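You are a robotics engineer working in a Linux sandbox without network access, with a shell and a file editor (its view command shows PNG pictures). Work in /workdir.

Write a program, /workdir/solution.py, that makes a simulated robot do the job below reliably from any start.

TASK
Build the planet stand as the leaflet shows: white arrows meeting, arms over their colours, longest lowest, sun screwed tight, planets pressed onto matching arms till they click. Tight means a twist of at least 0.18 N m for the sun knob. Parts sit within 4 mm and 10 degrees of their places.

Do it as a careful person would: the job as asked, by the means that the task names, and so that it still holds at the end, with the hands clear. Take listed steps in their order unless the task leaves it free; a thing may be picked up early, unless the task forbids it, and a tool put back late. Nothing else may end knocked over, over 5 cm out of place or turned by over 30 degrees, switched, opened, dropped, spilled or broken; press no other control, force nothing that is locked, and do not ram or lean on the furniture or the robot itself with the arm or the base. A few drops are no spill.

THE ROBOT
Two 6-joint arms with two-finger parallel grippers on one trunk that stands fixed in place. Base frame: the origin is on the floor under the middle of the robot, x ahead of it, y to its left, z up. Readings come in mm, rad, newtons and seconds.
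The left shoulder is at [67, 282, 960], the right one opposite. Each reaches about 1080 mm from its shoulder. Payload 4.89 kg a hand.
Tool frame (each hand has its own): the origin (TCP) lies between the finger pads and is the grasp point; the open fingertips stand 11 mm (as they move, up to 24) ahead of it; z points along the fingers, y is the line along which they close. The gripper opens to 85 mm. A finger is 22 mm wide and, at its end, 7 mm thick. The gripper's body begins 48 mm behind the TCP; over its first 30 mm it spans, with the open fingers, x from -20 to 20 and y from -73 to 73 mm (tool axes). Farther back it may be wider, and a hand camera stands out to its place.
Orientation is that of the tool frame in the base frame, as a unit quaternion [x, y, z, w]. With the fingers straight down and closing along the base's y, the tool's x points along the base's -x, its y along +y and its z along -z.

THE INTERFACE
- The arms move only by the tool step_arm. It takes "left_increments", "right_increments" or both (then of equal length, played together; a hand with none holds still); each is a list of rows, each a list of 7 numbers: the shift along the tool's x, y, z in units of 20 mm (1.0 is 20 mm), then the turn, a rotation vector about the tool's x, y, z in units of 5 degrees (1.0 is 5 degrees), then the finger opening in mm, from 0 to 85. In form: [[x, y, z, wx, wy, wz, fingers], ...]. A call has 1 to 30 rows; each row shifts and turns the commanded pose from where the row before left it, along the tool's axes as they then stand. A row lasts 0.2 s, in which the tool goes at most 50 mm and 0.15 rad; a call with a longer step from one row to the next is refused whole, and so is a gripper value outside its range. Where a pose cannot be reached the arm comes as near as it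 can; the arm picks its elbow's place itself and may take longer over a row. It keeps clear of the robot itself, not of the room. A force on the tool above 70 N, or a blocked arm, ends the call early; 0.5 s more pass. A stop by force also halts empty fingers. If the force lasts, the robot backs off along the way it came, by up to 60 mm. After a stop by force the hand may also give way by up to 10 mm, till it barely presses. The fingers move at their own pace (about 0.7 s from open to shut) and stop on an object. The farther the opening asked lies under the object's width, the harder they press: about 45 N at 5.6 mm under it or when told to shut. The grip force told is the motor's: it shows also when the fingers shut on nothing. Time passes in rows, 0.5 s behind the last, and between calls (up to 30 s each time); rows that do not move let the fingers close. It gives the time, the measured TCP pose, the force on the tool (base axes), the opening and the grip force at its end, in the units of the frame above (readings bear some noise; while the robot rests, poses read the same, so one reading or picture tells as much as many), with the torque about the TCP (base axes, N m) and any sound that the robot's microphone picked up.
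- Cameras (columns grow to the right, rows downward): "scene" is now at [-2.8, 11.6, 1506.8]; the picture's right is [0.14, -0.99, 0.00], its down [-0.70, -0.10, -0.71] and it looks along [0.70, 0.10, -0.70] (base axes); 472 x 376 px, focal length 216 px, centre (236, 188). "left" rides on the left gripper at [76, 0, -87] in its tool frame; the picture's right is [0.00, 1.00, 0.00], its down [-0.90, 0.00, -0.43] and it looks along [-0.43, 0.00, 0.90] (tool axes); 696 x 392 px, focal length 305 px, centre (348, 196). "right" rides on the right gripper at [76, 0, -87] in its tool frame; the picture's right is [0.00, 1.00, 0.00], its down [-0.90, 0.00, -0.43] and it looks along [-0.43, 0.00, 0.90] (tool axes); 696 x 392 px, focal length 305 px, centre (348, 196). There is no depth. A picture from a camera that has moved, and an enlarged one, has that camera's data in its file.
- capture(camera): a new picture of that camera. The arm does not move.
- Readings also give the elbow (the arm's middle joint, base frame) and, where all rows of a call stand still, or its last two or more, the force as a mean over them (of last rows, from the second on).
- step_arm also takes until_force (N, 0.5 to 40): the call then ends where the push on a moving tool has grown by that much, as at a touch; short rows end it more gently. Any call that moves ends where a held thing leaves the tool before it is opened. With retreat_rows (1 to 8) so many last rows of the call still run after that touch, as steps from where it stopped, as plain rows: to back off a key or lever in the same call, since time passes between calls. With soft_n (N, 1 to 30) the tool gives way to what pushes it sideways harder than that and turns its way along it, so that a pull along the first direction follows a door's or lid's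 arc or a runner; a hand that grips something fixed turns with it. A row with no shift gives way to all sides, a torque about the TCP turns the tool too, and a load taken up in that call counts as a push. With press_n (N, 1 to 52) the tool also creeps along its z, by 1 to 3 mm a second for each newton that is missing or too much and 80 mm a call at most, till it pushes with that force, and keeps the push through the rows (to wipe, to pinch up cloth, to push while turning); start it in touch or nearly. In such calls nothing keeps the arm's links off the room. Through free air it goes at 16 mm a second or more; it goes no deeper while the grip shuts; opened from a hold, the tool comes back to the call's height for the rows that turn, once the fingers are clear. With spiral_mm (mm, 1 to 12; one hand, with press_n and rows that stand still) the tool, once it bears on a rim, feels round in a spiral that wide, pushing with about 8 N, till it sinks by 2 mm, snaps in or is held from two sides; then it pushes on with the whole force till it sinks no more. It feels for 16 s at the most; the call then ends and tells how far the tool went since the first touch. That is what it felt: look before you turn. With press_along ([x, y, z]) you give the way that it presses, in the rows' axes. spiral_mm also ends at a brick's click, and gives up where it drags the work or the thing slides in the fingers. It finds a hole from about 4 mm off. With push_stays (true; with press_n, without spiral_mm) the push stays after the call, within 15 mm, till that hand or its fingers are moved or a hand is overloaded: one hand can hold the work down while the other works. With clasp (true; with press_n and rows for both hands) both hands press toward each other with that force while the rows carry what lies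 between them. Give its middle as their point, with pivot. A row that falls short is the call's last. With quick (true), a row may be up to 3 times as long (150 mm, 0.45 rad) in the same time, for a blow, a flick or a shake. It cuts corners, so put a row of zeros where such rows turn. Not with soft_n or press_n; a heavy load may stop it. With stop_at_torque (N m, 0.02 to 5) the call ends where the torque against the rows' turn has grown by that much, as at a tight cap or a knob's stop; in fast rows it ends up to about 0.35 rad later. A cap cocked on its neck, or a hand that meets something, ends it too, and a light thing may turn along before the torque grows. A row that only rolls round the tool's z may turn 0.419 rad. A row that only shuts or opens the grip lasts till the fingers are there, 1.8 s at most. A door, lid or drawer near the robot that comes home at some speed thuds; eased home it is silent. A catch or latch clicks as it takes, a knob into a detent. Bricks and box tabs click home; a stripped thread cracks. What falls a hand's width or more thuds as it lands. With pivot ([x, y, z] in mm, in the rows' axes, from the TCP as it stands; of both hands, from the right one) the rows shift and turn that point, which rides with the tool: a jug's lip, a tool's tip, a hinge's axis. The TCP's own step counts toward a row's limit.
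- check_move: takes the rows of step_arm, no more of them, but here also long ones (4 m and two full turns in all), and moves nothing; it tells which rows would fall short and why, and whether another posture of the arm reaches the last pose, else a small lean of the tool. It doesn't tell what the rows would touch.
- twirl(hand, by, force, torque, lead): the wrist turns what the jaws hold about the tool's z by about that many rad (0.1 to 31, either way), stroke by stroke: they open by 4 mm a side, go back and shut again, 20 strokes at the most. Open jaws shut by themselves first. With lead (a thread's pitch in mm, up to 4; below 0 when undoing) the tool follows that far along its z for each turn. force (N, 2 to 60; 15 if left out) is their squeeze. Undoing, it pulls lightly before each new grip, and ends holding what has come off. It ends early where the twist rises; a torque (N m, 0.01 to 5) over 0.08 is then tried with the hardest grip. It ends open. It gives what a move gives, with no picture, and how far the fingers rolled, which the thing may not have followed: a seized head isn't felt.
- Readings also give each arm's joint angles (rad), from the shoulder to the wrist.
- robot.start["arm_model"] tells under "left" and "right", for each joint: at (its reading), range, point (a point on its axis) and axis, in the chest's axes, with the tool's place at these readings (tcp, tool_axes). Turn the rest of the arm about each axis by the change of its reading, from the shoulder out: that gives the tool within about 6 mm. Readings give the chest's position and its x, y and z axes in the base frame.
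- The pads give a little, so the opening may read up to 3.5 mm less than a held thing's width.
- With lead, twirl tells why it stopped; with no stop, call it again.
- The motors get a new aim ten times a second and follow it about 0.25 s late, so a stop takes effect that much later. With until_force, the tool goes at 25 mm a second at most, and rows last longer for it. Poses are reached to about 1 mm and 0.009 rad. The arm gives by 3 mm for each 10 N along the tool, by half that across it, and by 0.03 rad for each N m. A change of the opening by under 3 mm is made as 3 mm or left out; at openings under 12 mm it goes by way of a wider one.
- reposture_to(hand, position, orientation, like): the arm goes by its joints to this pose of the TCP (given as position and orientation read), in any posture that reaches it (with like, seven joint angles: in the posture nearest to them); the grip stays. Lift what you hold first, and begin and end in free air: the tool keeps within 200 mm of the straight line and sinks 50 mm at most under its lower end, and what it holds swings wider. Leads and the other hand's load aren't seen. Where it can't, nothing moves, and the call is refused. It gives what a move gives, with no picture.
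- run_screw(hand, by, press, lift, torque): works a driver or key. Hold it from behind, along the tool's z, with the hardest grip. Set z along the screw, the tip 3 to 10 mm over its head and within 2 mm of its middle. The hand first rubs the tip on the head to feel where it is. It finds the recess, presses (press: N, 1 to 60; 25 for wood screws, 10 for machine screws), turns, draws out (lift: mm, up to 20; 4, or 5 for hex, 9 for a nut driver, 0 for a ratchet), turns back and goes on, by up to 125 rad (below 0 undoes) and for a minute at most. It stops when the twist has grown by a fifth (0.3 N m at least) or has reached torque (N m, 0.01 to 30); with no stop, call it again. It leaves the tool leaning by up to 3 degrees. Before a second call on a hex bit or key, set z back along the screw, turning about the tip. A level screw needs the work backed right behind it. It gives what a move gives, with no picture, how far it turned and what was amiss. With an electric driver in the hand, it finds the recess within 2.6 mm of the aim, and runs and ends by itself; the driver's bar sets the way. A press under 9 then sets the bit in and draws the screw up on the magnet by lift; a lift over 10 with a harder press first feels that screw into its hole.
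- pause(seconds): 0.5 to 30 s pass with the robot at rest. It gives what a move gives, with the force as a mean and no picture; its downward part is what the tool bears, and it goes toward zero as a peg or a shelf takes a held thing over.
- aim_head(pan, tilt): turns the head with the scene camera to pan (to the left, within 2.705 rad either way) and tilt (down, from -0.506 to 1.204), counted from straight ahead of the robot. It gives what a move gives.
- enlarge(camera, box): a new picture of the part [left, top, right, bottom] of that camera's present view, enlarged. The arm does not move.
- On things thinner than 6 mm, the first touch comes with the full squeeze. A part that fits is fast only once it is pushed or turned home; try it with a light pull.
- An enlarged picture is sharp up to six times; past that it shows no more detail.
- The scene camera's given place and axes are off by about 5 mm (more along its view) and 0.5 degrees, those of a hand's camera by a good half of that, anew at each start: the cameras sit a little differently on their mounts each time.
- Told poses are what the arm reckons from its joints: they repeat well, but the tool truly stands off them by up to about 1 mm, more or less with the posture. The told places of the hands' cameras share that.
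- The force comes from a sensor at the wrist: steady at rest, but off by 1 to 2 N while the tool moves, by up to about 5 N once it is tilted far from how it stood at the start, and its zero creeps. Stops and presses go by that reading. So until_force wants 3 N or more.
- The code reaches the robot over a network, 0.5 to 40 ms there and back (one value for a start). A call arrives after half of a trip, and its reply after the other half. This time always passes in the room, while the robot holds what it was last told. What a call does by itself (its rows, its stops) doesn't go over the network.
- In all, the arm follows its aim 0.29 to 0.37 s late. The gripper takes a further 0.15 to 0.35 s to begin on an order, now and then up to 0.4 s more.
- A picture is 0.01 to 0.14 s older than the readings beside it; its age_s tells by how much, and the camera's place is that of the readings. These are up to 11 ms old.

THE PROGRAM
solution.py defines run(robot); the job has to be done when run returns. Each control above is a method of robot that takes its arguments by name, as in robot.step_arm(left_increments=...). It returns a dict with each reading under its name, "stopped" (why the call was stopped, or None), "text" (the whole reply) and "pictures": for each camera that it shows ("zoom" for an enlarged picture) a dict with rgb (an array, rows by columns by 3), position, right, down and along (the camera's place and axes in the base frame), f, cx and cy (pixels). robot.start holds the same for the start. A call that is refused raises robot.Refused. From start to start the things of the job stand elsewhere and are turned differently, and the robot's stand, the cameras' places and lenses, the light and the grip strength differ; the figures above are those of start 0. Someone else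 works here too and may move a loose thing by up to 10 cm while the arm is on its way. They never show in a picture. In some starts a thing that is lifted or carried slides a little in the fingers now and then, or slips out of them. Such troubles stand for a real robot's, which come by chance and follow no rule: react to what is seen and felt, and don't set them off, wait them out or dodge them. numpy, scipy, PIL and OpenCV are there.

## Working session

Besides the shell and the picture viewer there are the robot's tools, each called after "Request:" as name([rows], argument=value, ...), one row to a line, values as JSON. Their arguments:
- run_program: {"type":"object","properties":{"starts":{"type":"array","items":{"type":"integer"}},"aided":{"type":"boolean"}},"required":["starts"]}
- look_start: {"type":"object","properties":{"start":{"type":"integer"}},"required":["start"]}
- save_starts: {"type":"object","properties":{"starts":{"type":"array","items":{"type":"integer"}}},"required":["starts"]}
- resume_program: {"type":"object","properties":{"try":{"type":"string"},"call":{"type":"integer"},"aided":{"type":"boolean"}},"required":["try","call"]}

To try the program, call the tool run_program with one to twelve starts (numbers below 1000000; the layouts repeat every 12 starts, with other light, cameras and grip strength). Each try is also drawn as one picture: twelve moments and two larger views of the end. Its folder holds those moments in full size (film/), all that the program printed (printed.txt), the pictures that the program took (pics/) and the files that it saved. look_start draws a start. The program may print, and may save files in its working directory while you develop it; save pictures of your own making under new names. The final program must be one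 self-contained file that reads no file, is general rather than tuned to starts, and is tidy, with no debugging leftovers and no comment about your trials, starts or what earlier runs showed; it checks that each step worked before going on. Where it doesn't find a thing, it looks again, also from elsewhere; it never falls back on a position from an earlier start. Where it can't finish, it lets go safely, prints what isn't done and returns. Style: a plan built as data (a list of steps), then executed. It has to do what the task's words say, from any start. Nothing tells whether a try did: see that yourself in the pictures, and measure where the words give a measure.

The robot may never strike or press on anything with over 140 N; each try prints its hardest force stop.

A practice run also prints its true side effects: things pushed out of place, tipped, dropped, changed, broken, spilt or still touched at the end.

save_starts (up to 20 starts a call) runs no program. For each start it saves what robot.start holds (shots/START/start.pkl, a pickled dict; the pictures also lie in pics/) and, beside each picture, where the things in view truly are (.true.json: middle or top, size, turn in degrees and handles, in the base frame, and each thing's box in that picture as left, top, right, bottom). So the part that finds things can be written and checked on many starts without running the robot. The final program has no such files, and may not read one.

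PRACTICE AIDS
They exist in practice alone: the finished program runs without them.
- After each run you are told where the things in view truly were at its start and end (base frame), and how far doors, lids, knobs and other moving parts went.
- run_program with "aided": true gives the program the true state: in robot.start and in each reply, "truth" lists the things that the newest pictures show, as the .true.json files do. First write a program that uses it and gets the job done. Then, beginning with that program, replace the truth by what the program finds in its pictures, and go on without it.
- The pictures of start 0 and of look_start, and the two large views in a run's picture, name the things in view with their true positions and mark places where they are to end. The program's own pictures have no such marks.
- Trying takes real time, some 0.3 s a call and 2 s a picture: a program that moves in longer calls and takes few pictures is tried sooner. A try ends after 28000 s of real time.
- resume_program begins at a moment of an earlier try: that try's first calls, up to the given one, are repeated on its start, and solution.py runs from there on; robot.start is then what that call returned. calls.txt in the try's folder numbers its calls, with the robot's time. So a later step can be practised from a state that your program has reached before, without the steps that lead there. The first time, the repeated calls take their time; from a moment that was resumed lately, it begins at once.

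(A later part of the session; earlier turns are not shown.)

View /tmp/m.png

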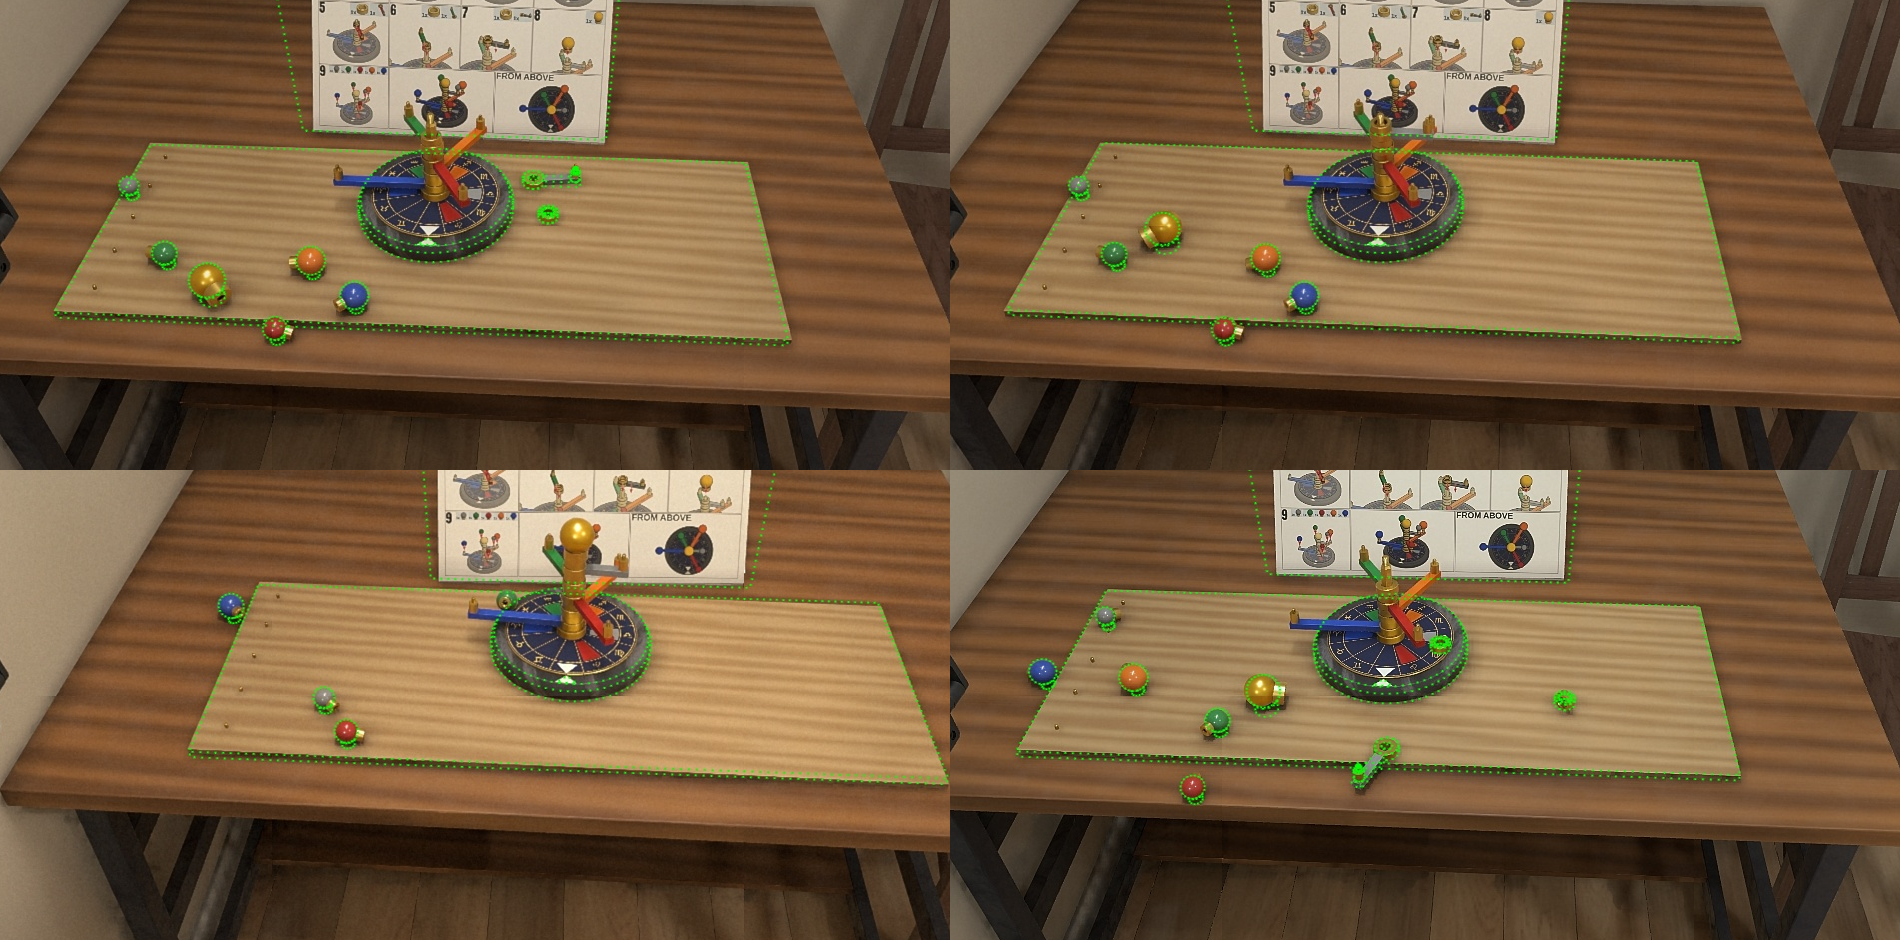

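```bash
cd /workdir && sed -n '/^==== step 15/,/^==== step 16/p' runs/039_start67/log.txt | cut -c1-190 | head -36; echo; awk '/^## \[1129\]/{f=1} f' runs/039_start70/log.txt | cut -c1-190 | head -130 | grep -v "settle\|park<"
```

```text
==== step 15 red planet call 697 time 1201.1
698 1206s l travel<go_and_look<locate n=18  633.8 291.2 847.9 F -0.2 -0.9 0.2 T 0.13 -0.03 0.01 w 33.9 0.0  
699 1207s l rest<grip<go_and_look<locate n=1  633.7 291.2 848.0 F -0.2 -1.0 0.1 T 0.14 -0.03 0.01 w 85.3 0.0  
   fit161 look_round tray q=0.73 at [821.46 133.68 748.8 ] d [-0.17  0.4  -0.  ] rot [ 0.    0.   -0.04] tilt 0.0 yaw 90.2
   fit162 locate red planet q=0.81 at [644.12 291.93 754.67] d [-1.28 -0.52  1.87] rot [-83.96   7.64  -6.29] tilt 84.3 yaw -8.9
   grasp red planet 3.64 left (80, 180) 2.3s
702 1215s l travel<close_in<take_hold n=10  640.8 294.5 810.1 F 0.5 -1.4 1.1 T 0.18 0.11 0.04 w 36.0 0.0  
   fit163 close_in red planet q=0.66 at [644.79 291.81 753.71] d [ 0.68 -0.12 -0.96] rot [ 1.19 -0.46  2.35] tilt 83.0 yaw -6.6
704 1216s l settle<close_in n=2  640.8 293.6 783.9 F 0.8 -0.8 1.0 T 0.1 0.16 0.03 w 36.0 0.1  
705 1218s l close_in<take_hold n=4 {'until_force': 5} 641.7 293.8 769.7 F 0.9 -0.9 0.7 T 0.11 0.15 0.02 w 36.0 0.0  
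706 1219s l rest<grip<take_hold<pick_up n=1  641.8 293.8 770.1 F 1.3 -1.5 1.8 T 0.17 0.02 0.04 w 25.5 42.9  
707 1221s l shift<pick_up n=5  641.1 293.6 810.2 F 1.3 -1.6 -0.1 T 0.2 0.2 0.03 w 25.5 42.6  
   fit164 check_hold red planet q=0.77 at [646.04 293.37 791.15] d [ 1.38  1.91 -2.8 ] rot [ 6.26 -0.97  1.66] tilt 76.9 yaw -4.8
   TEST DROP at row 7
709 1226s l travel<line_up n=17  712.0 185.6 873.1 F 2.4 -0.4 1.9 T 0.02 0.47 -0.04 w 0.0 30.2 test drop {'heard': 'thud, thud, thud'}
710 1227s l rest<check_grip<travel<line_up n=3  712.0 185.6 873.1 F 2.7 -0.1 1.9 T 0.01 0.5 -0.08 w 0.0 30.3  
## [710] red planet: the red planet is no longer in the fingers
711 1229s l rest<get_clear<recover n=3  712.0 185.6 873.1 F 3.0 -0.5 1.6 T 0.03 0.5 -0.03 w 0.0 30.9  
712 1230s l rest<grip<get_clear<recover n=1  712.0 185.6 873.1 F 3.0 -0.2 2.1 T 0.02 0.55 -0.06 w 9.9 0.1  
713 1232s l shift<get_clear n=3 {'until_force': 12} 711.7 185.5 923.5 F 3.4 0.0 1.7 T -0.02 0.52 -0.09 w 9.9 0.0  
714 1235s l travel<go_and_look<measure_base n=8  826.2 132.5 979.3 F 0.0 -1.3 -0.4 T 0.19 0.01 0.0 w 9.9 0.1  
715 1237s l rest<grip<go_and_look<measure_base n=1  826.1 132.6 979.6 F 0.1 -1.5 -0.4 T 0.21 0.03 0.0 w 85.3 0.0  
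   fit165 spot_base marble q=0.83 at [862.48 132.88 771.27] d [-0.82 -2.03 -1.53] rot [-0. -0. -0.] tilt 0.0 yaw -0.0
   fit166 measure_base base q=0.79 at [861.82 132.98 772.29] d [-0.66  0.1   1.02] rot [-0.   -0.    0.07] tilt 0.0 yaw 90.1
719 1240s l travel<go_and_look<inspect n=3  762.6 88.5 991.9 F 0.1 -1.6 -0.3 T 0.21 0.04 0.0 w 85.3 0.1  
   fit167 inspect red planet q=0.37 at [785.59  89.6  867.18] d [-0.07  0.72  0.18] rot [-0.3  -2.8  -0.04] tilt 2.8 yaw 90.0
   fit168 inspect red planet q=0.41 at [785.21  90.32 872.69] d [-0.46  1.43  0.69] rot [ 1.35  2.47 -0.  ] tilt 2.8 yaw 90.0
721 1244s l travel<park<survey n=17  399.9 409.9 1089.6 F 0.3 -1.5 -0.3 T 0.23 0.06 0.0 w 85.3 0.0  
   spotted 1 of 2 missing ['blue planet']
728 1249s l travel<go_and_look<locate n=16  743.2 202.1 853.0 F 0.0 -1.4 -0.6 T 0.2 0.02 0.01 w 85.3 0.0  
729 1250s l settle<travel n=1  743.8 204.5 854.8 F -0.3 -1.4 -0.1 T 0.19 -0.04 0.0 w 85.3 0.0  
   fit169 look_round tray q=0.95 at [821.1  133.67 748.8 ] d [-0.35 -0.    0.  ] rot [-0.   -0.   -0.04] tilt 0.0 yaw 90.1
   fit170 locate red planet q=0.87 at [753.36 198.82 759.7 ] d [ 0.65  0.14 -2.1 ] rot [-10.42 -73.86  -8.39] tilt 74.5 yaw -1.4
   grasp red planet 2.99 left (60, 165) 2.8s
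732 1261s l travel<close_in<take_hold n=27  749.6 200.2 815.0 F 1.4 -1.5 0.5 T 0.19 0.22 0.04 w 36.5 0.2  
   fit171 close_in red planet q=0.91 at [751.42 199.99 758.99] d [-1.94  1.17 -0.71] rot [-0.2  -1.13  0.25] tilt 75.7 yaw -0.5

## [1129] green planet: the green planet is no longer in the fingers
1130 2014s l rest<get_clear<recover n=3  942.8 35.2 929.8 F 0.4 1.8 -0.9 T -0.23 -0.07 -0.28 w 0.0 11.7  
1131 2015s l rest<grip<get_clear<recover n=1  942.8 35.2 930.0 F 0.1 1.8 -0.6 T -0.19 -0.06 -0.22 w 9.9 0.0  
1132 2018s l shift<get_clear n=3 {'until_force': 12} 943.1 34.2 977.4 F 1.0 1.7 -1.4 T -0.27 -0.07 -0.32 w 9.9 0.0  
1134 2029s r travel<go_and_look<measure_base n=20  855.6 -47.4 963.5 F -0.8 -0.1 -0.1 T 0.04 -0.15 0.06 w 84.7 0.1  
   fit246 spot_base marble q=0.79 at [917.86 -20.29 771.3 ] d [-1.95  6.27 -0.68] rot [ 0. -0. -0.] tilt 0.0 yaw -0.0
   fit247 measure_base base q=0.77 at [917.61 -20.63 772.09] d [-0.25 -0.33  0.79] rot [-0.   -0.    0.93] tilt 0.0 yaw 86.9
1141 2042s l travel<go_and_look<inspect n=22  921.3 36.0 991.5 F -1.3 0.5 -0.5 T -0.09 -0.22 -0.05 w 9.9 0.1  
1143 2044s l rest<grip<go_and_look<inspect n=1  922.3 34.9 995.1 F -0.8 0.9 -0.5 T -0.14 -0.16 -0.09 w 85.1 0.1  
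   fit248 inspect green planet q=0.19 at [980.72  11.34 886.05] d [-1.09 -0.64 -1.13] rot [-0.11 -0.11 -0.01] tilt 0.2 yaw 86.9
   fit249 inspect green planet q=0.19 at [980.22  10.33 891.74] d [-1.58 -1.65 -0.43] rot [-2.9  -0.58 -0.03] tilt 3.0 yaw 86.9
   spotted 3 of 5 missing ['orange planet', 'green planet']
   spotted 3 of 5 missing ['orange planet', 'green planet']
1158 2058s r travel<go_and_look<search_round n=23  985.1 -110.3 929.5 F -0.7 1.4 -0.6 T -0.1 -0.13 -0.1 w 84.7 0.0  
   spotted 0 of 1 missing ['green planet']
1160 2061s r travel<go_and_look<search_round n=10  796.1 -70.1 958.6 F -0.3 -0.6 -0.9 T 0.15 -0.09 0.06 w 84.7 0.0  
   spotted 0 of 1 missing ['green planet']
1163 2070s l travel<go_and_look<search_round n=18  868.1 254.9 955.6 F -0.2 0.0 -1.7 T -0.03 -0.03 -0.01 w 85.1 0.1  
   spotted 0 of 1 missing ['green planet']
1167 2080s r travel<go_and_look<search_round n=17  869.7 -281.0 958.0 F -1.0 -0.2 -1.2 T 0.06 -0.2 0.05 w 84.7 0.2  
   spotted 0 of 1 missing ['green planet']
1170 2089s l travel<go_and_look<search_round n=16  839.4 402.6 958.1 F -0.6 0.2 -1.8 T -0.06 -0.11 -0.01 w 85.1 0.1  
   spotted 0 of 1 missing ['green planet']
1173 2098s r travel<go_and_look<search_round n=15  808.0 -483.2 957.2 F -0.8 -0.5 0.0 T 0.1 -0.17 0.08 w 84.7 0.2  
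   spotted 0 of 1 missing ['green planet']
## [1174] green planet: the green planet is not to be found
1175 2099s r rest<get_clear<recover n=3  808.2 -483.4 958.2 F -1.1 -0.1 -0.3 T 0.06 -0.19 0.07 w 84.7 0.1  
1176 2101s r shift<get_clear n=1 {'until_force': 12} 807.9 -483.3 978.0 F -0.6 0.1 -0.9 T 0.03 -0.11 0.04 w 84.7 0.0  
1177 2105s r travel<go_and_look<measure_base n=15  855.8 -45.8 966.2 F -0.9 -0.1 0.5 T 0.07 -0.15 0.07 w 84.7 0.1  
   fit250 spot_base marble q=0.78 at [917.92 -20.27 771.31] d [-1.69  6.36 -0.66] rot [ 0. -0. -0.] tilt 0.0 yaw -0.0
   fit251 measure_base base q=0.75 at [917.76 -20.43 771.87] d [-0.16 -0.16  0.55] rot [-0.   -0.    0.04] tilt 0.0 yaw 87.0
1183 2117s l travel<go_and_look<inspect n=22  920.8 34.4 995.6 F -1.4 0.1 -0.2 T -0.06 -0.22 -0.04 w 85.1 0.0  
   fit252 inspect green planet q=0.19 at [981.29  12.07 886.62] d [-0.6  -0.22 -0.56] rot [-0.74  0.72 -0.  ] tilt 1.0 yaw 87.0
   fit253 inspect green planet q=0.19 at [980.07  10.59 891.06] d [-1.82 -1.71 -1.11] rot [-5.05 -0.13 -0.11] tilt 5.1 yaw 86.9
   spotted 3 of 5 missing ['orange planet', 'green planet']
   spotted 3 of 5 missing ['orange planet', 'green planet']
1198 2130s r travel<go_and_look<search_round n=23  985.9 -111.8 928.6 F -1.1 0.6 -0.4 T 0.01 -0.18 -0.08 w 84.7 0.1  
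   spotted 0 of 1 missing ['green planet']
1200 2134s r travel<go_and_look<search_round n=10  796.0 -69.4 959.3 F -0.9 -0.5 -0.3 T 0.14 -0.19 0.04 w 84.7 0.0  
   spotted 0 of 1 missing ['green planet']
1203 2143s l travel<go_and_look<search_round n=18  868.9 256.5 957.3 F -0.4 -0.2 -1.8 T -0.02 -0.07 0.0 w 85.1 0.1  
   spotted 0 of 1 missing ['green planet']
1208 2154s r travel<go_and_look<search_round n=17  869.6 -280.7 955.4 F -0.1 -0.2 -0.7 T 0.07 -0.09 0.06 w 84.7 0.0  
   spotted 0 of 1 missing ['green planet']
1213 2164s l travel<go_and_look<search_round n=16  838.7 399.3 957.1 F -0.2 0.5 -2.0 T -0.1 -0.05 0.0 w 85.1 0.1  
   spotted 0 of 1 missing ['green planet']
1216 2173s r travel<go_and_look<search_round n=15  808.3 -481.5 956.5 F -0.7 -0.5 0.0 T 0.1 -0.17 0.06 w 84.7 0.0  
   spotted 0 of 1 missing ['green planet']
## [1218] green planet: the green planet is not to be found
1219 2175s r rest<get_clear<recover n=3  808.0 -483.3 959.4 F -0.5 -0.4 -0.8 T 0.1 -0.13 0.05 w 84.7 0.0  
1220 2176s r shift<get_clear n=1 {'until_force': 12} 808.1 -483.4 977.8 F -0.1 -0.1 -2.1 T 0.07 -0.06 0.05 w 84.7 0.1  
1221 2181s r travel<go_and_look<measure_base n=15  854.9 -45.0 967.8 F -0.8 -0.4 -0.3 T 0.11 -0.17 0.09 w 84.7 0.0  
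   fit254 spot_base marble q=0.78 at [918.32 -20.34 771.44] d [-9.44  2.09 -0.54] rot [ 0. -0. -0.] tilt 0.0 yaw -0.0
   fit255 measure_base base q=0.77 at [917.98 -20.64 771.99] d [-0.34 -0.3   0.55] rot [-0.   -0.    1.02] tilt 0.0 yaw 87.0
1226 2192s l travel<go_and_look<inspect n=22  920.3 33.8 993.4 F -1.6 0.8 -0.3 T -0.15 -0.24 -0.06 w 85.1 0.1  
   fit256 inspect green planet q=0.21 at [981.17  11.71 886.  ] d [-0.96 -0.36 -1.17] rot [-0.63 -0.42 -0.02] tilt 0.8 yaw 87.0
   fit257 inspect green planet q=0.17 at [980.06  10.39 890.74] d [-2.06 -1.68 -1.44] rot [-5.01 -0.37 -0.08] tilt 5.0 yaw 86.9
   spotted 4 of 5 missing ['orange planet']
1237 2206s l travel<go_and_look<locate n=22  925.3 92.4 879.2 F -1.1 0.8 -0.3 T -0.14 -0.2 -0.08 w 85.1 0.2  
   fit258 look_round tray q=0.84 at [871.3  -12.89 747.97] d [-1.88 -0.   -0.  ] rot [ 0.    0.   -0.08] tilt 0.0 yaw 90.0
   fit259 locate green planet q=0.13 at [980.28  78.18 796.11] d [-15.4   16.06  34.14] rot [ 0.25  0.17 -0.  ] tilt 0.3 yaw -0.0
1241 2212s l travel<go_and_look<locate n=12  963.3 106.1 894.0 F -1.0 0.6 -0.5 T -0.14 -0.18 -0.04 w 85.1 0.0  
   fit260 look_round tray q=0.96 at [869.79 -15.6  747.97] d [-1.5  -2.71 -0.  ] rot [-0.   -0.   -0.11] tilt 0.0 yaw 89.9
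   fit261 locate green planet q=0.10 at [997.12  66.45 768.47] d [1.45 4.33 6.5 ] rot [ 0.    0.   -0.01] tilt 0.0 yaw -0.0
   spotted 3 of 5 missing ['orange planet', 'green planet']
1252 2228s r travel<go_and_look<search_round n=23  981.8 -115.9 929.3 F -1.2 1.5 0.0 T -0.12 -0.17 -0.15 w 84.7 0.1  
   spotted 0 of 1 missing ['green planet']
1254 2231s r travel<go_and_look<search_round n=9  806.5 -62.5 959.5 F -0.4 -0.5 -0.4 T 0.13 -0.1 0.08 w 84.7 0.0  
   spotted 0 of 1 missing ['green planet']
1257 2240s l travel<go_and_look<search_round n=17  865.3 249.6 957.3 F -0.5 0.1 -1.2 T -0.07 -0.07 0.0 w 85.1 0.0  
   spotted 0 of 1 missing ['green planet']
1261 2250s r travel<go_and_look<search_round n=17  866.4 -285.3 959.0 F -1.3 -0.7 -0.4 T 0.13 -0.24 0.04 w 84.7 0.1  
   spotted 0 of 1 missing ['green planet']
1265 2259s l travel<go_and_look<search_round n=15  823.7 408.4 958.8 F 0.1 0.1 -1.2 T -0.03 0.0 0.0 w 85.1 0.1  
   spotted 0 of 1 missing ['green planet']
1269 2268s r travel<go_and_look<search_round n=15  802.9 -485.9 958.7 F -1.0 -0.3 -0.4 T 0.07 -0.21 0.05 w 84.7 0.0  
   spotted 0 of 1 missing ['green planet']
## [1270] green planet: the green planet is not to be found
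1271 2270s r rest<get_clear<recover n=3  802.8 -486.2 958.7 F -1.9 -0.8 0.1 T 0.16 -0.31 0.06 w 84.7 0.0  
1272 2271s r shift<get_clear n=1 {'until_force': 12} 802.9 -486.2 977.2 F -0.6 -0.8 -0.7 T 0.18 -0.13 0.04 w 84.7 0.0  
1273 2275s r travel<go_and_look<measure_base n=15  856.2 -45.1 967.2 F -0.5 -0.3 -0.1 T 0.09 -0.14 0.08 w 84.7 0.0  
   fit262 spot_base marble q=0.78 at [918.39 -20.37 771.57] d [-9.59  2.27 -0.4 ] rot [ 0. -0. -0.] tilt 0.0 yaw -0.0
   fit263 measure_base base q=0.71 at [918.09 -20.39 771.81] d [-0.3  -0.02  0.24] rot [-0.   -0.   -0.89] tilt 0.0 yaw 87.1
1279 2287s l travel<go_and_look<inspect n=22  921.3 35.3 994.8 F -0.9 0.1 0.2 T -0.06 -0.09 -0.02 w 85.1 0.2  
   fit264 inspect green planet q=0.17 at [981.37  11.87 886.3 ] d [-0.81 -0.55 -0.88] rot [-1.29  0.29 -0.01] tilt 1.3 yaw 87.1
   fit265 inspect green planet q=0.19 at [981.96  12.83 891.71] d [-0.22  0.41 -0.46] rot [-2.3   3.01 -0.05] tilt 3.8 yaw 87.1
   spotted 3 of 5 missing ['orange planet', 'green planet']
   spotted 3 of 5 missing ['orange planet', 'green planet']
1294 2300s r travel<go_and_look<search_round n=23  980.5 -112.2 928.0 F -1.2 0.2 -0.3 T 0.04 -0.2 -0.03 w 84.7 0.1  
```

```bash
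cd /workdir && sed -n '/^==== step 8/,$p' runs/039_start68/log.txt | cut -c1-180 | grep -v "settle\|park<\|tray q" | head -190
```

```text
==== step 8 spacer call 421 time 709.6
   spotted 9 of 9 missing []
430 722s r travel<go_and_look<locate n=21  901.8 -169.4 846.4 F -0.9 0.3 -1.1 T -0.05 -0.14 0.01 w 85.3 0.1  
   fit163 locate spacer q=0.91 at [ 905.98 -162.39  753.74] d [-0.43 -0.21 -0.15] rot [-0.01  0.03 -0.  ] tilt 0.0 yaw -0.0
   grasp spacer 3.87 right (42, 180) 0.3s
434 726s r travel<close_in<take_hold n=7  896.2 -166.4 815.2 F -0.6 1.4 -0.2 T -0.19 -0.11 -0.19 w 35.7 0.0  
   fit164 close_in spacer q=0.48 at [ 904.27 -163.56  753.59] d [-1.71 -1.17 -0.15] rot [-0.04 -0.    0.  ] tilt 0.1 yaw -0.0
437 729s r close_in<take_hold n=4 {'until_force': 5} 894.0 -167.5 774.6 F 0.6 1.2 -0.1 T -0.17 0.02 -0.12 w 35.7 0.0  
438 730s r rest<grip<take_hold<pick_up n=1  894.0 -167.6 774.3 F 0.2 1.1 -0.2 T -0.17 -0.01 -0.15 w 24.9 22.0  
439 732s r shift<pick_up n=5  893.7 -167.6 814.3 F 0.0 1.3 -1.1 T -0.16 -0.09 -0.18 w 24.9 21.9  
   fit165 check_hold spacer q=0.86 at [ 906.85 -163.73  792.4 ] d [ 2.82  0.   -1.19] rot [-1.01 -0.07  0.  ] tilt 1.1 yaw 0.0
   TEST DROP at row 9
441 737s r travel<line_up n=19  885.7 86.5 938.9 F -0.2 0.9 -0.4 T -0.14 -0.1 -0.14 w 0.0 17.6 test drop 
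442 739s r rest<check_grip<travel<line_up n=3  885.7 86.5 938.9 F -0.3 0.9 -0.6 T -0.13 -0.13 -0.14 w 0.0 16.9  
## [442] spacer: the spacer is no longer in the fingers
443 740s r rest<get_clear<recover n=3  885.7 86.4 938.9 F -0.2 0.8 -0.4 T -0.12 -0.1 -0.14 w 0.0 17.3  
444 741s r rest<grip<get_clear<recover n=1  885.7 86.4 938.9 F -0.2 0.9 -0.4 T -0.13 -0.1 -0.15 w 9.9 0.1  
445 744s r shift<get_clear n=2 {'until_force': 12} 885.6 86.5 978.5 F 0.0 1.4 -1.1 T -0.16 -0.12 -0.18 w 9.9 0.1  
447 754s l travel<go_and_look<measure_base n=19  861.1 147.2 972.7 F -0.1 -0.4 0.7 T 0.01 0.01 -0.02 w 38.3 0.1  
449 756s l rest<grip<go_and_look<measure_base n=1  860.9 146.4 976.1 F -0.4 -0.4 0.1 T 0.01 -0.04 -0.05 w 85.3 0.0  
   fit166 spot_base marble q=0.86 at [911.59 134.05 771.66] d [ 0.21 -0.24 -1.23] rot [-0.  0. -0.] tilt 0.0 yaw -0.0
   fit167 measure_base base q=0.84 at [911.31 134.25 772.52] d [-0.28  0.2   0.86] rot [0.   0.   0.04] tilt 0.0 yaw 90.0
453 758s l travel<go_and_look<inspect n=1  872.2 137.8 998.2 F -0.5 -0.4 -0.1 T 0.03 -0.04 0.0 w 85.3 0.0  
   fit168 inspect spacer q=0.27 at [910.13 134.79 858.16] d [-1.18  0.53 -2.73] rot [-0.19 -0.67 -0.04] tilt 0.7 yaw 90.0
   fit169 inspect spacer q=0.31 at [909.2  135.21 861.71] d [-2.11  0.95 -4.17] rot [-0.76 -0.85  0.  ] tilt 1.1 yaw 90.0
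   fit170 inspect spacer q=0.25 at [911.51 134.35 871.16] d [0.2  0.1  0.28] rot [-0.47 -0.71  0.01] tilt 0.8 yaw 90.0
   fit171 inspect spacer q=0.34 at [912.53 134.87 877.51] d [1.22 0.61 1.63] rot [0.22 1.03 0.02] tilt 1.1 yaw 90.1
   fit172 inspect spacer q=0.29 at [911.85 135.56 879.68] d [ 0.54  1.31 -1.2 ] rot [-0.18  0.93  0.02] tilt 1.0 yaw 90.1
   fit173 inspect spacer q=0.33 at [912.18 134.4  887.09] d [0.87 0.15 1.2 ] rot [-0.12  0.47  0.04] tilt 0.5 yaw 90.1
   fit174 inspect spacer q=0.33 at [911.84 134.5  891.27] d [0.53 0.25 0.38] rot [1.61 0.84 0.02] tilt 1.8 yaw 90.0
   fit175 inspect spacer q=0.34 at [911.16 134.66 895.53] d [-0.15  0.41 -0.35] rot [-0.71 -0.69 -0.  ] tilt 1.0 yaw 90.0
   fit176 inspect spacer q=0.35 at [910.76 134.8  899.04] d [-0.55  0.54 -1.84] rot [-0.58  0.63 -0.  ] tilt 0.9 yaw 90.0
456 770s r travel<go_and_look<locate n=23  927.4 -68.0 836.2 F -1.3 0.3 -0.7 T -0.04 -0.2 -0.05 w 9.9 0.1  
458 772s r rest<grip<go_and_look<locate n=1  931.8 -69.1 841.1 F -0.6 0.3 -0.5 T -0.05 -0.1 -0.05 w 85.3 0.1  
   fit178 locate spacer q=0.93 at [961.1  -50.49 752.28] d [ 1.36  0.65 -1.61] rot [-0.16  0.36  0.34] tilt 0.4 yaw 0.3
   grasp spacer 3.82 right (42, 180) 0.4s
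461 777s r travel<close_in<take_hold n=4  951.7 -55.8 813.4 F -0.3 1.0 -0.6 T -0.13 -0.1 -0.14 w 34.8 0.1  
   fit179 close_in spacer q=0.90 at [961.4  -50.58 752.23] d [ 0.3  -0.09 -0.05] rot [ 0.01 -0.04  0.  ] tilt 0.4 yaw 0.3
464 780s r close_in<take_hold n=4 {'until_force': 5} 951.9 -56.3 772.5 F 0.0 0.6 -0.7 T -0.07 -0.08 -0.08 w 34.8 0.1  
465 781s r rest<grip<take_hold<pick_up n=1  951.7 -56.3 773.0 F -0.2 1.1 0.5 T -0.1 -0.07 -0.11 w 24.9 21.1  
466 783s r shift<pick_up n=5  951.5 -56.2 812.7 F -0.4 0.7 -1.0 T -0.09 -0.11 -0.12 w 24.9 22.1  
   fit180 check_hold spacer q=0.88 at [961.89 -50.75 791.44] d [ 0.76 -0.29 -0.46] rot [-0.21 -0.49  0.  ] tilt 0.5 yaw 0.3
   TEST DROP at row 1
468 787s r travel<line_up n=11  929.7 -3.4 914.1 F 0.2 0.3 -0.2 T -0.07 -0.02 -0.06 w 0.0 17.3 test drop 
469 788s r rest<check_grip<travel<line_up n=3  929.6 -3.4 914.0 F 0.1 0.4 -0.7 T -0.05 -0.07 -0.07 w 0.0 18.1  
## [469] spacer: the spacer is no longer in the fingers
470 790s r rest<get_clear<recover n=3  929.6 -3.4 914.0 F 0.2 0.3 -0.3 T -0.06 -0.02 -0.07 w 0.0 17.7  
471 791s r rest<grip<get_clear<recover n=1  929.6 -3.4 914.0 F -0.1 0.1 -0.5 T -0.04 -0.07 -0.07 w 9.9 0.0  
472 794s r shift<get_clear n=3 {'until_force': 12} 929.7 -3.3 963.8 F 0.1 1.0 -0.8 T -0.11 -0.07 -0.13 w 9.9 0.1  
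474 804s l travel<go_and_look<measure_base n=19  861.1 147.8 973.5 F -0.5 0.0 0.2 T -0.01 -0.04 -0.03 w 85.3 0.0  
   fit181 spot_base marble q=0.86 at [911.36 134.06 771.99] d [ 0.05 -0.2  -0.89] rot [-0.  0. -0.] tilt 0.0 yaw -0.0
   fit182 measure_base base q=0.82 at [911.14 134.33 772.69] d [-0.22  0.27  0.69] rot [ 0.   -0.    0.04] tilt 0.0 yaw 90.0
479 807s l travel<go_and_look<inspect n=1  872.6 138.5 997.8 F -0.3 -0.7 0.3 T 0.07 -0.03 -0.01 w 85.3 0.1  
   fit183 inspect spacer q=0.24 at [910.31 134.56 859.02] d [-0.83  0.23 -1.87] rot [-0.11 -0.32  0.05] tilt 0.3 yaw 90.1
   fit184 inspect spacer q=0.26 at [909.46 135.24 862.58] d [-1.68  0.91 -3.31] rot [-0.51 -0.32 -0.  ] tilt 0.6 yaw 90.0
   fit185 inspect spacer q=0.26 at [911.62 134.07 871.52] d [ 0.48 -0.26  0.63] rot [-0.45  0.14  0.  ] tilt 0.5 yaw 90.0
   fit186 inspect spacer q=0.36 at [912.53 134.75 877.71] d [1.39 0.42 1.82] rot [-1.17  2.64 -0.01] tilt 2.9 yaw 90.1
   fit187 inspect spacer q=0.29 at [911.42 135.1  879.71] d [ 0.28  0.77 -1.18] rot [0.52 2.06 0.  ] tilt 2.1 yaw 90.0
   fit188 inspect spacer q=0.32 at [912.34 134.53 887.79] d [1.2 0.2 1.9] rot [ 0.97 -0.06  0.02] tilt 1.0 yaw 90.1
   fit189 inspect spacer q=0.30 at [911.28 134.76 890.53] d [ 0.14  0.43 -0.35] rot [-0.97 -0.28 -0.01] tilt 1.0 yaw 90.0
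   fit190 inspect spacer q=0.32 at [911.22 134.68 894.98] d [ 0.08  0.35 -0.9 ] rot [-0.63 -0.18  0.  ] tilt 0.7 yaw 90.0
   fit191 inspect spacer q=0.37 at [910.81 134.83 899.5 ] d [-0.33  0.51 -1.39] rot [-1.73 -0.42 -0.03] tilt 1.8 yaw 90.0
   spotted 9 of 9 missing []
489 823s r travel<go_and_look<locate n=23  933.7 -65.5 840.8 F -1.2 1.0 -0.5 T -0.13 -0.18 -0.07 w 9.9 0.0  
490 824s r rest<grip<go_and_look<locate n=1  933.8 -65.6 840.5 F -1.1 0.5 -0.6 T -0.09 -0.17 -0.05 w 85.3 0.1  
   fit193 locate spacer q=0.82 at [960.57 -52.08 753.78] d [ 1.21  0.77 -0.11] rot [-0.02  0.03  0.  ] tilt 0.0 yaw 0.0
   grasp spacer 3.92 right (42, 180) 0.3s
493 828s r travel<close_in<take_hold n=5  952.2 -59.0 815.6 F 0.2 0.7 0.0 T -0.12 0.01 -0.08 w 35.7 0.0  
   fit194 close_in spacer q=0.56 at [959.71 -53.93 753.7 ] d [-0.86 -1.84 -0.07] rot [-0.03  0.02  0.  ] tilt 0.1 yaw -0.0
496 831s r close_in<take_hold n=4 {'until_force': 5} 951.7 -60.7 774.2 F 0.1 0.5 -0.1 T -0.09 -0.03 -0.06 w 35.7 0.1  
497 833s r rest<grip<take_hold<pick_up n=1  951.6 -60.7 774.2 F 0.3 0.7 -0.2 T -0.11 -0.01 -0.05 w 24.9 21.5  
498 834s r shift<pick_up n=4  951.4 -60.8 813.9 F 0.4 0.9 -1.2 T -0.09 -0.05 -0.08 w 24.9 21.6  
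   fit195 check_hold spacer q=0.86 at [962.86 -52.08 791.64] d [ 3.32  1.99 -1.77] rot [ 0.31  0.15 -0.  ] tilt 0.4 yaw -0.1
   TEST DROP at row 5
500 839s r travel<line_up n=15  873.0 114.6 945.2 F -0.1 0.6 -0.2 T -0.1 -0.06 -0.09 w 0.0 17.8 test drop 
501 840s r rest<check_grip<travel<line_up n=3  873.0 114.6 945.2 F -0.2 0.8 -0.5 T -0.09 -0.09 -0.1 w 0.0 18.0  
## [501] spacer: the spacer is no longer in the fingers
502 842s r rest<get_clear<recover n=3  873.0 114.6 945.2 F 0.1 0.7 -0.6 T -0.08 -0.07 -0.07 w 0.0 17.8  
503 843s r rest<grip<get_clear<recover n=1  873.0 114.6 945.2 F 0.0 0.6 -0.4 T -0.09 -0.06 -0.08 w 9.9 0.1  
504 845s r shift<get_clear n=2 {'until_force': 12} 873.1 114.6 978.6 F -0.2 0.8 -0.7 T -0.09 -0.09 -0.1 w 9.9 0.1  
507 857s l travel<go_and_look<measure_base n=19  860.6 146.4 976.8 F 0.1 -0.3 0.6 T -0.01 0.04 -0.03 w 85.3 0.1  
   fit196 spot_base marble q=0.84 at [912.03 133.89 771.25] d [ 0.22 -1.1  -1.64] rot [-0.  0. -0.] tilt 0.0 yaw -0.0
   fit197 measure_base base q=0.80 at [911.32 134.25 772.92] d [-0.71  0.35  1.67] rot [-0.   -0.    0.05] tilt 0.0 yaw 90.1
511 858s l travel<go_and_look<inspect n=1  873.3 137.9 998.5 F -0.3 -0.4 0.0 T 0.03 -0.03 -0.03 w 85.3 0.0  
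   fit198 inspect spacer q=0.24 at [910.51 134.56 859.25] d [-0.81  0.31 -1.63] rot [-0.25 -0.96  0.02] tilt 1.0 yaw 90.1
   fit199 inspect spacer q=0.28 at [909.57 135.14 862.41] d [-1.76  0.9  -3.48] rot [-0.82 -0.66 -0.01] tilt 1.0 yaw 90.0
   fit200 inspect spacer q=0.26 at [911.81 133.92 871.3 ] d [ 0.48 -0.33  0.42] rot [-0.31  0.49 -0.02] tilt 0.6 yaw 90.0
   fit201 inspect spacer q=0.31 at [912.39 134.44 877.84] d [1.07 0.19 1.95] rot [-0.9   1.1   0.08] tilt 1.4 yaw 90.1
   fit202 inspect spacer q=0.32 at [911.62 135.05 880.11] d [ 0.29  0.8  -0.77] rot [-0.31  1.59  0.02] tilt 1.6 yaw 90.1
   fit203 inspect spacer q=0.34 at [912.34 134.99 886.83] d [1.01 0.74 0.95] rot [0.44 0.9  0.01] tilt 1.0 yaw 90.1
   fit204 inspect spacer q=0.32 at [911.92 134.38 891.5 ] d [0.6  0.14 0.61] rot [-0.24 -0.15 -0.02] tilt 0.3 yaw 90.0
   fit205 inspect spacer q=0.36 at [911.63 134.71 895.21] d [ 0.31  0.46 -0.68] rot [-0.52  0.11  0.  ] tilt 0.5 yaw 90.1
   fit206 inspect spacer q=0.33 at [911.17 134.92 899.64] d [-0.15  0.67 -1.25] rot [-0.19 -0.54 -0.02] tilt 0.6 yaw 90.0
513 862s l travel<go_and_look<locate n=8  865.9 22.0 843.1 F -0.3 -0.8 0.6 T 0.07 0.0 0.01 w 85.3 0.0  
   fit208 locate spacer q=0.92 at [897.23  17.92 753.94] d [-0.05 -0.06  0.06] rot [-0.   -0.02  0.  ] tilt 0.0 yaw 0.0
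   grasp spacer 4.84 right (42, 180) 3.3s
517 878s r travel<close_in<take_hold n=24  895.7 6.7 815.8 F 0.5 0.1 -0.8 T 0.01 0.01 0.07 w 34.8 0.1  
   fit209 close_in spacer q=0.62 at [895.76  14.91 753.71] d [-1.47 -3.01 -0.23] rot [-0.03  0.05  0.  ] tilt 0.0 yaw 0.0
520 881s r close_in<take_hold n=4 {'until_force': 5} 894.2 3.9 774.6 F 0.5 0.0 -0.3 T -0.01 0.03 0.08 w 34.8 0.0  
521 882s r rest<grip<take_hold<pick_up n=1  894.5 4.0 775.1 F 0.5 0.0 -0.3 T 0.06 0.02 0.06 w 24.9 21.8  
522 884s r shift<pick_up n=5  894.1 3.9 814.6 F 0.9 0.0 -1.1 T 0.05 0.06 0.11 w 24.9 21.4  
   fit210 check_hold spacer q=0.82 at [896.63  16.92 791.65] d [ 0.7   2.21 -1.57] rot [ 0.04 -0.33  0.  ] tilt 0.3 yaw 0.0
   TEST DROP at row 6
524 890s r travel<line_up n=16  872.6 109.1 929.5 F 0.0 0.4 -0.5 T -0.06 -0.05 -0.06 w 0.0 17.9 test drop 
525 891s r rest<check_grip<travel<line_up n=3  872.6 109.1 929.5 F -0.1 0.4 -0.6 T -0.05 -0.06 -0.06 w 0.0 18.0  
## [525] spacer: the spacer is no longer in the fingers
526 892s r rest<get_clear<recover n=3  872.6 109.1 929.5 F 0.1 0.3 -0.6 T -0.04 -0.05 -0.05 w 0.0 18.4  
527 894s r rest<grip<get_clear<recover n=1  872.6 109.1 929.5 F -0.2 0.4 -0.4 T -0.05 -0.06 -0.07 w 9.9 0.0  
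528 896s r shift<get_clear n=3 {'until_force': 12} 872.6 109.4 978.7 F 0.4 0.3 -1.1 T -0.02 -0.04 -0.04 w 9.9 0.1  
530 907s l travel<go_and_look<measure_base n=19  862.3 148.8 974.1 F -0.2 -0.4 0.4 T 0.03 0.01 -0.03 w 85.3 0.1  
   fit211 spot_base marble q=0.85 at [911.44 134.23 771.38] d [ 0.11 -0.02 -1.51] rot [-0.  0. -0.] tilt 0.0 yaw -0.0
   fit212 measure_base base q=0.83 at [911.16 134.43 772.41] d [-0.28  0.2   1.04] rot [0.   0.   0.07] tilt 0.0 yaw 90.1
535 910s l travel<go_and_look<inspect n=1  872.4 137.8 998.9 F 0.0 -0.3 0.1 T 0.0 0.02 -0.05 w 85.3 0.1  
   fit213 inspect spacer q=0.25 at [910.25 134.81 858.85] d [-0.9   0.38 -2.04] rot [-0.36 -0.72  0.  ] tilt 0.8 yaw 90.1
   fit214 inspect spacer q=0.30 at [909.29 135.52 862.16] d [-1.87  1.09 -3.73] rot [-0.7  -1.26  0.02] tilt 1.4 yaw 90.1
   fit215 inspect spacer q=0.24 at [911.4  134.54 871.06] d [0.24 0.11 0.17] rot [-0.98 -0.28  0.01] tilt 1.0 yaw 90.1
   fit216 inspect spacer q=0.28 at [912.13 134.4  877.28] d [ 0.98 -0.03  1.4 ] rot [0.33 1.99 0.08] tilt 2.0 yaw 90.1
   fit217 inspect spacer q=0.25 at [911.54 135.33 880.13] d [ 0.38  0.9  -0.75] rot [ 0.88  0.82 -0.03] tilt 1.2 yaw 90.0
   fit218 inspect spacer q=0.27 at [911.85 134.39 886.7 ] d [ 0.69 -0.04  0.82] rot [1.83 2.   0.06] tilt 2.7 yaw 90.1
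   fit219 inspect spacer q=0.26 at [911.48 135.16 890.5 ] d [ 0.32  0.73 -0.39] rot [-0.97 -1.78 -0.03] tilt 2.0 yaw 90.0
   fit220 inspect spacer q=0.32 at [911.1  134.95 894.51] d [-0.05  0.52 -1.38] rot [-0.98 -0.39 -0.  ] tilt 1.1 yaw 90.1
   fit221 inspect spacer q=0.37 at [910.73 135.   899.26] d [-0.42  0.57 -1.62] rot [-0.7   0.63 -0.03] tilt 0.9 yaw 90.0
   spotted 9 of 9 missing []
544 923s r travel<go_and_look<locate n=20  812.7 -94.0 846.5 F -0.7 0.9 -0.6 T -0.12 -0.12 0.0 w 9.9 0.1  
545 925s r rest<grip<go_and_look<locate n=1  812.6 -94.1 846.4 F -0.9 0.9 -0.9 T -0.13 -0.12 0.0 w 85.3 0.1  
   fit223 locate spacer q=0.82 at [812.49 -88.56 759.75] d [-2.07 -0.78  5.86] rot [-79.68 -43.64  22.78] tilt 90.0 yaw 43.3
   grasp spacer 6.51 right (70, 180) 1.0s
548 932s r travel<close_in<take_hold n=15  801.7 -79.5 815.7 F -0.8 1.5 0.0 T -0.23 -0.12 -0.09 w 35.1 0.1  
   fit224 close_in spacer q=0.91 at [812.41 -88.84 759.82] d [-0.08 -0.28  0.08] rot [0.15 0.14 0.13] tilt 89.8 yaw 43.3
551 935s r close_in<take_hold n=4 {'until_force': 5} 801.5 -79.6 775.5 F -1.2 1.3 -0.3 T -0.2 -0.18 -0.07 w 35.1 0.0  
552 936s r rest<grip<take_hold<pick_up n=1  801.5 -79.6 775.6 F -1.1 1.5 0.1 T -0.25 -0.16 -0.09 w 24.9 21.5  
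553 938s r shift<pick_up n=5  801.4 -79.8 815.1 F -1.4 1.4 -1.1 T -0.23 -0.23 -0.07 w 24.9 21.8  
   fit225 check_hold spacer q=0.90 at [811.44 -89.71 799.05] d [-0.49 -0.35 -0.22] rot [ 0.12  0.11 -0.28] tilt 89.6 yaw 43.0
555 945s r travel<line_up n=28  866.1 130.0 947.5 F 1.1 0.8 -1.2 T -0.08 -0.11 -0.06 w 24.9 21.8  
557 946s r travel<line_up n=2  899.1 125.0 932.9 F 0.6 2.0 -0.9 T -0.15 -0.08 -0.21 w 24.9 21.7  
   fit226 line_up post q=0.49 at [912.55 135.61 770.34] d [ 1.39  1.18 -2.54] rot [-0.  0.  0.] tilt 0.0 yaw 90.1
559 948s r travel<line_up n=1  901.4 126.3 929.6 F 0.8 1.6 -1.3 T -0.1 -0.12 -0.15 w 24.9 22.3  
   fit227 check_hold spacer q=0.95 at [913.14 135.53 915.02] d [ 0.29 -0.5  -0.98] rot [-0.08  0.11 -0.  ] tilt 0.1 yaw -59.7
564 952s r rest<feel<slide_on n=3  901.3 125.3 917.4 F 1.1 1.5 -0.6 T -0.16 -0.03 -0.12 w 24.9 21.6  
565 954s r shift<slide_to n=10 {'until_force': 6} 900.9 125.5 901.2 F 0.2 1.5 -1.2 T -0.08 -0.11 -0.12 w 24.9 21.9 stopped in row 6 (right hand): FORCE 
566 955s r rest<feel<ease<slide_to n=3  901.0 125.4 901.4 F 0.7 1.6 -1.4 T -0.09 -0.13 -0.14 w 24.9 22.3  
567 956s r shift<ease n=1  901.0 125.4 901.4 F 0.6 1.5 -1.1 T -0.1 -0.12 -0.15 w 24.9 21.9  
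   fit228 check_hold spacer q=0.91 at [912.96 134.71 887.09] d [ 0.2  -0.74 -0.91] rot [-2.4   2.88  0.02] tilt 3.3 yaw -59.6
569 957s r slide_to<slide_to n=1  900.0 125.1 900.7 F -0.6 1.3 1.1 T -0.08 -0.08 -0.06 w 24.9 21.7  
570 959s r shift<slide_to n=7 {'until_force': 6} 899.4 125.0 896.6 F -2.7 1.3 -1.5 T -0.12 -0.03 -0.07 w 24.9 21.2 stopped in row 3 (right hand): FORCE 
571 960s r rest<feel<ease<slide_to n=3  900.2 124.9 898.5 F 0.3 1.6 -1.0 T -0.1 -0.1 -0.14 w 24.9 21.8  
572 961s r shift<ease n=1  900.2 124.9 898.5 F 0.4 1.6 -0.8 T -0.12 -0.1 -0.14 w 24.9 21.9  
   fit229 check_hold spacer q=0.85 at [912.34 134.89 885.53] d [-0.02 -0.37 -0.58] rot [-5.82  6.81 -0.01] tilt 9.3 yaw -59.4
574 962s r slide_to<slide_to n=2  898.5 124.0 896.5 F -0.3 2.1 1.6 T -0.09 -0.12 -0.09 w 24.9 21.7  
575 963s r shift<slide_to n=7 {'until_force': 6} 897.8 123.7 893.1 F -1.8 1.9 -1.8 T -0.1 -0.11 -0.09 w 24.9 21.4 stopped in row 4 (right hand): FORCE 
576 965s r rest<feel<ease<slide_to n=3  897.8 123.7 893.6 F -1.6 1.5 -1.8 T -0.1 -0.11 -0.09 w 24.9 21.7  
577 966s r shift<ease n=1  897.8 123.7 893.6 F -1.8 1.5 -1.4 T -0.1 -0.12 -0.1 w 24.9 21.8  
   fit230 check_hold spacer q=0.88 at [911.3  134.32 883.74] d [ 0.26 -0.65 -0.64] rot [-2.01  2.32  0.  ] tilt 3.1 yaw -59.5
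579 967s r slide_to<slide_to n=1  897.3 123.4 893.2 F -3.0 0.7 -0.2 T -0.13 -0.08 -0.14 w 24.9 22.0  
580 969s r shift<slide_to n=6 {'until_force': 6} 899.8 124.0 907.1 F 1.3 2.2 -1.0 T -0.11 -0.15 -0.2 w 24.9 21.9 stopped in row 5 (right hand): the arm was blocked (forearm on some
581 970s r rest<feel<ease<slide_to n=3  899.8 123.9 907.1 F 1.1 2.0 -1.3 T -0.08 -0.18 -0.2 w 24.9 21.4  {'hardest press of base, trunk or arm so far': '78 N', 'stops so far': 1}
582 971s r shift<ease n=1  899.8 123.9 907.2 F 1.5 2.1 -1.0 T -0.11 -0.15 -0.18 w 24.9 22.2  {'hardest press of base, trunk or arm so far': '78 N', 'stops so far': 1}
   fit231 check_hold spacer q=0.91 at [913.8  134.83 898.26] d [ 0.36 -0.52 -1.02] rot [-0.03  0.01 -0.  ] tilt 1.0 yaw -59.6
584 972s r slide_to<slide_to n=1  899.9 123.9 907.3 F 1.1 1.8 -1.0 T -0.11 -0.15 -0.18 w 24.9 21.7  {'hardest press of base, trunk or arm so far': '78 N', 'stops so far': 1}
585 974s r shift<slide_to n=9 {'until_force': 6} 898.8 124.1 896.2 F 0.2 2.2 -0.8 T -0.06 -0.16 -0.12 w 24.9 22.0 stopped in row 5 (right hand): FORCE {'the right forearm leant on 
586 975s r rest<feel<ease<slide_to n=3  899.2 124.1 896.7 F -0.8 2.2 -0.1 T -0.07 -0.13 -0.12 w 24.9 22.1  {'hardest press of base, trunk or arm so far': '78 N', 'stops so far': 1}
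587 976s r shift<ease n=1  899.5 124.0 896.6 F -0.7 2.1 0.4 T -0.07 -0.14 -0.1 w 24.9 22.4  {'hardest press of base, trunk or arm so far': '78 N', 'stops so far': 1}
   fit232 check_hold spacer q=0.92 at [912.97 135.33 887.61] d [ 0.02 -0.14 -0.9 ] rot [-1.06  1.07  0.  ] tilt 1.3 yaw -59.4
589 978s r slide_to<slide_to n=1  899.6 124.1 897.6 F 1.4 2.1 -0.9 T -0.1 -0.15 -0.17 w 24.9 21.7  {'the right forearm leant on something, up to 14 N': '', 'hardest press of base, 
590 979s r shift<slide_to n=7 {'until_force': 6} 900.2 124.4 902.5 F -2.1 -0.6 0.4 T -0.11 -0.14 -0.16 w 24.9 21.7 stopped in row 5 (right hand): the arm was blocked (forearm on so
591 980s r rest<feel<ease<slide_to n=3  900.2 123.7 902.9 F 1.5 2.1 -1.4 T -0.08 -0.2 -0.18 w 24.9 21.9  {'the right forearm leant on something, up to 27 N': '', 'hardest press of 
592 981s r shift<ease n=1  900.4 123.9 902.9 F -3.4 -1.1 0.0 T -0.15 -0.09 -0.19 w 24.9 22.0  {'the right forearm leant on something, up to 26 N': '', 'hardest press of base, trunk
   fit233 check_hold spacer q=0.88 at [914.45 135.17 894.56] d [ 0.37 -0.38 -0.99] rot [0.06 0.01 0.  ] tilt 0.9 yaw -59.3
594 982s r slide_to<slide_to n=1  900.6 123.8 898.7 F -1.7 1.6 0.2 T -0.14 -0.11 -0.2 w 24.9 21.7  {'the right forearm leant on something, up to 26 N': '', 'hardest press of base, 
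595 984s r shift<slide_to n=8 {'until_force': 6} 900.6 124.2 901.0 F -6.9 -4.9 -0.5 T -0.18 -0.07 -0.1 w 24.9 21.8 stopped in row 5 (right hand): the arm was blocked (forearm on so
596 985s r rest<feel<ease<slide_to n=3  900.7 124.1 901.3 F -3.4 -0.6 -1.2 T -0.17 -0.08 -0.2 w 24.9 22.0  {'the right forearm leant on something, up to 42 N': '', 'hardest press o
597 986s r shift<ease n=1  900.7 124.1 901.1 F -1.2 1.1 -0.9 T -0.14 -0.11 -0.15 w 24.9 21.9  {'the right forearm leant on something, up to 13 N': '', 'hardest press of base, trunk
   fit234 check_hold spacer q=0.88 at [914.4  135.06 892.9 ] d [ 0.26 -0.52 -0.59] rot [-0.26  0.17 -0.  ] tilt 0.4 yaw -59.1
599 987s r slide_to<slide_to n=1  900.7 124.1 901.1 F -0.4 2.1 -1.8 T -0.12 -0.14 -0.19 w 24.9 22.0  {'the right forearm leant on something, up to 11 N': '', 'hardest press of base
600 989s r shift<slide_to n=8 {'until_force': 6} 901.2 124.8 904.5 F -1.5 0.8 0.0 T -0.1 -0.16 -0.16 w 24.9 22.2 stopped in row 5 (right hand): the arm was blocked (forearm on some
601 990s r rest<feel<ease<slide_to n=3  901.4 124.5 904.6 F -2.3 1.7 0.5 T -0.07 -0.15 -0.18 w 24.9 21.7  {'the right forearm leant on something, up to 24 N': '', 'hardest press of
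602 991s r shift<ease n=1  901.2 124.1 904.7 F -2.3 1.2 -0.6 T -0.1 -0.13 -0.18 w 24.9 21.9  {'the right forearm leant on something, up to 22 N': '', 'hardest press of base, trunk 
   fit235 check_hold spacer q=0.92 at [914.65 134.91 896.24] d [-0.01 -0.68 -1.11] rot [-2.13  2.29 -0.02] tilt 2.3 yaw -59.1
604 992s r slide_to<slide_to n=1  900.3 124.3 915.0 F 1.9 2.2 -1.2 T -0.07 -0.22 -0.16 w 24.9 21.8  {'the right forearm leant on something, up to 73 N': '', 'hardest press of base,
## [604] spacer: the spacer binds
605 994s r rest<get_clear<recover n=3  900.4 124.4 915.2 F 1.9 2.6 -1.4 T -0.04 -0.23 -0.2 w 24.9 22.1  {'the right forearm leant on something, up to 74 N': '', 'hardest press of b
606 995s r shift<slide_to n=3 {'until_force': 6} 902.3 123.9 912.5 F 1.6 2.5 -0.8 T -0.11 -0.15 -0.2 w 24.9 21.8  {'the right forearm leant on something, up to 73 N': '', 'hardest 
607 996s r rest<feel<ease<slide_to n=3  902.4 123.7 913.2 F 1.5 2.3 -0.7 T -0.13 -0.13 -0.19 w 24.9 21.6  {'hardest press of base, trunk or arm so far': '110 N', 'stops so far': 4}
608 997s r shift<ease n=1  902.4 123.7 913.2 F 1.8 2.3 -0.6 T -0.13 -0.12 -0.17 w 24.9 21.9  {'hardest press of base, trunk or arm so far': '110 N', 'stops so far': 4}
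   fit236 check_hold spacer q=0.91 at [915.67 134.67 905.2 ] d [ 0.17 -0.29 -1.15] rot [-0.15  0.15  0.  ] tilt 0.5 yaw -59.2
610 998s r slide_to<slide_to n=1  902.3 123.6 915.7 F 1.3 2.7 -1.5 T -0.04 -0.24 -0.26 w 24.9 22.2  {'the right forearm leant on something, up to 12 N': '', 'hardest press of base,
611 1000s r shift<slide_to n=3 {'until_force': 6} 903.0 124.7 925.4 F 1.8 2.4 -1.0 T -0.08 -0.19 -0.19 w 24.9 21.8  {'the right forearm leant on something, up to 12 N': '', 'hardes
   slid spacer [ 4.96  1.61 57.84]
612 1002s r shift<get_clear n=3 {'until_force': 12} 903.0 124.7 979.2 F 1.5 2.5 -1.4 T -0.05 -0.22 -0.23 w 24.9 21.4  {'hardest press of base, trunk or arm so far': '110 N', 'stops
   fit237 check_hold spacer q=0.91 at [916.16 135.43 971.68] d [ 0.03 -0.59 -0.85] rot [-0.13 -0.11 -0.  ] tilt 0.2 yaw -59.2
```

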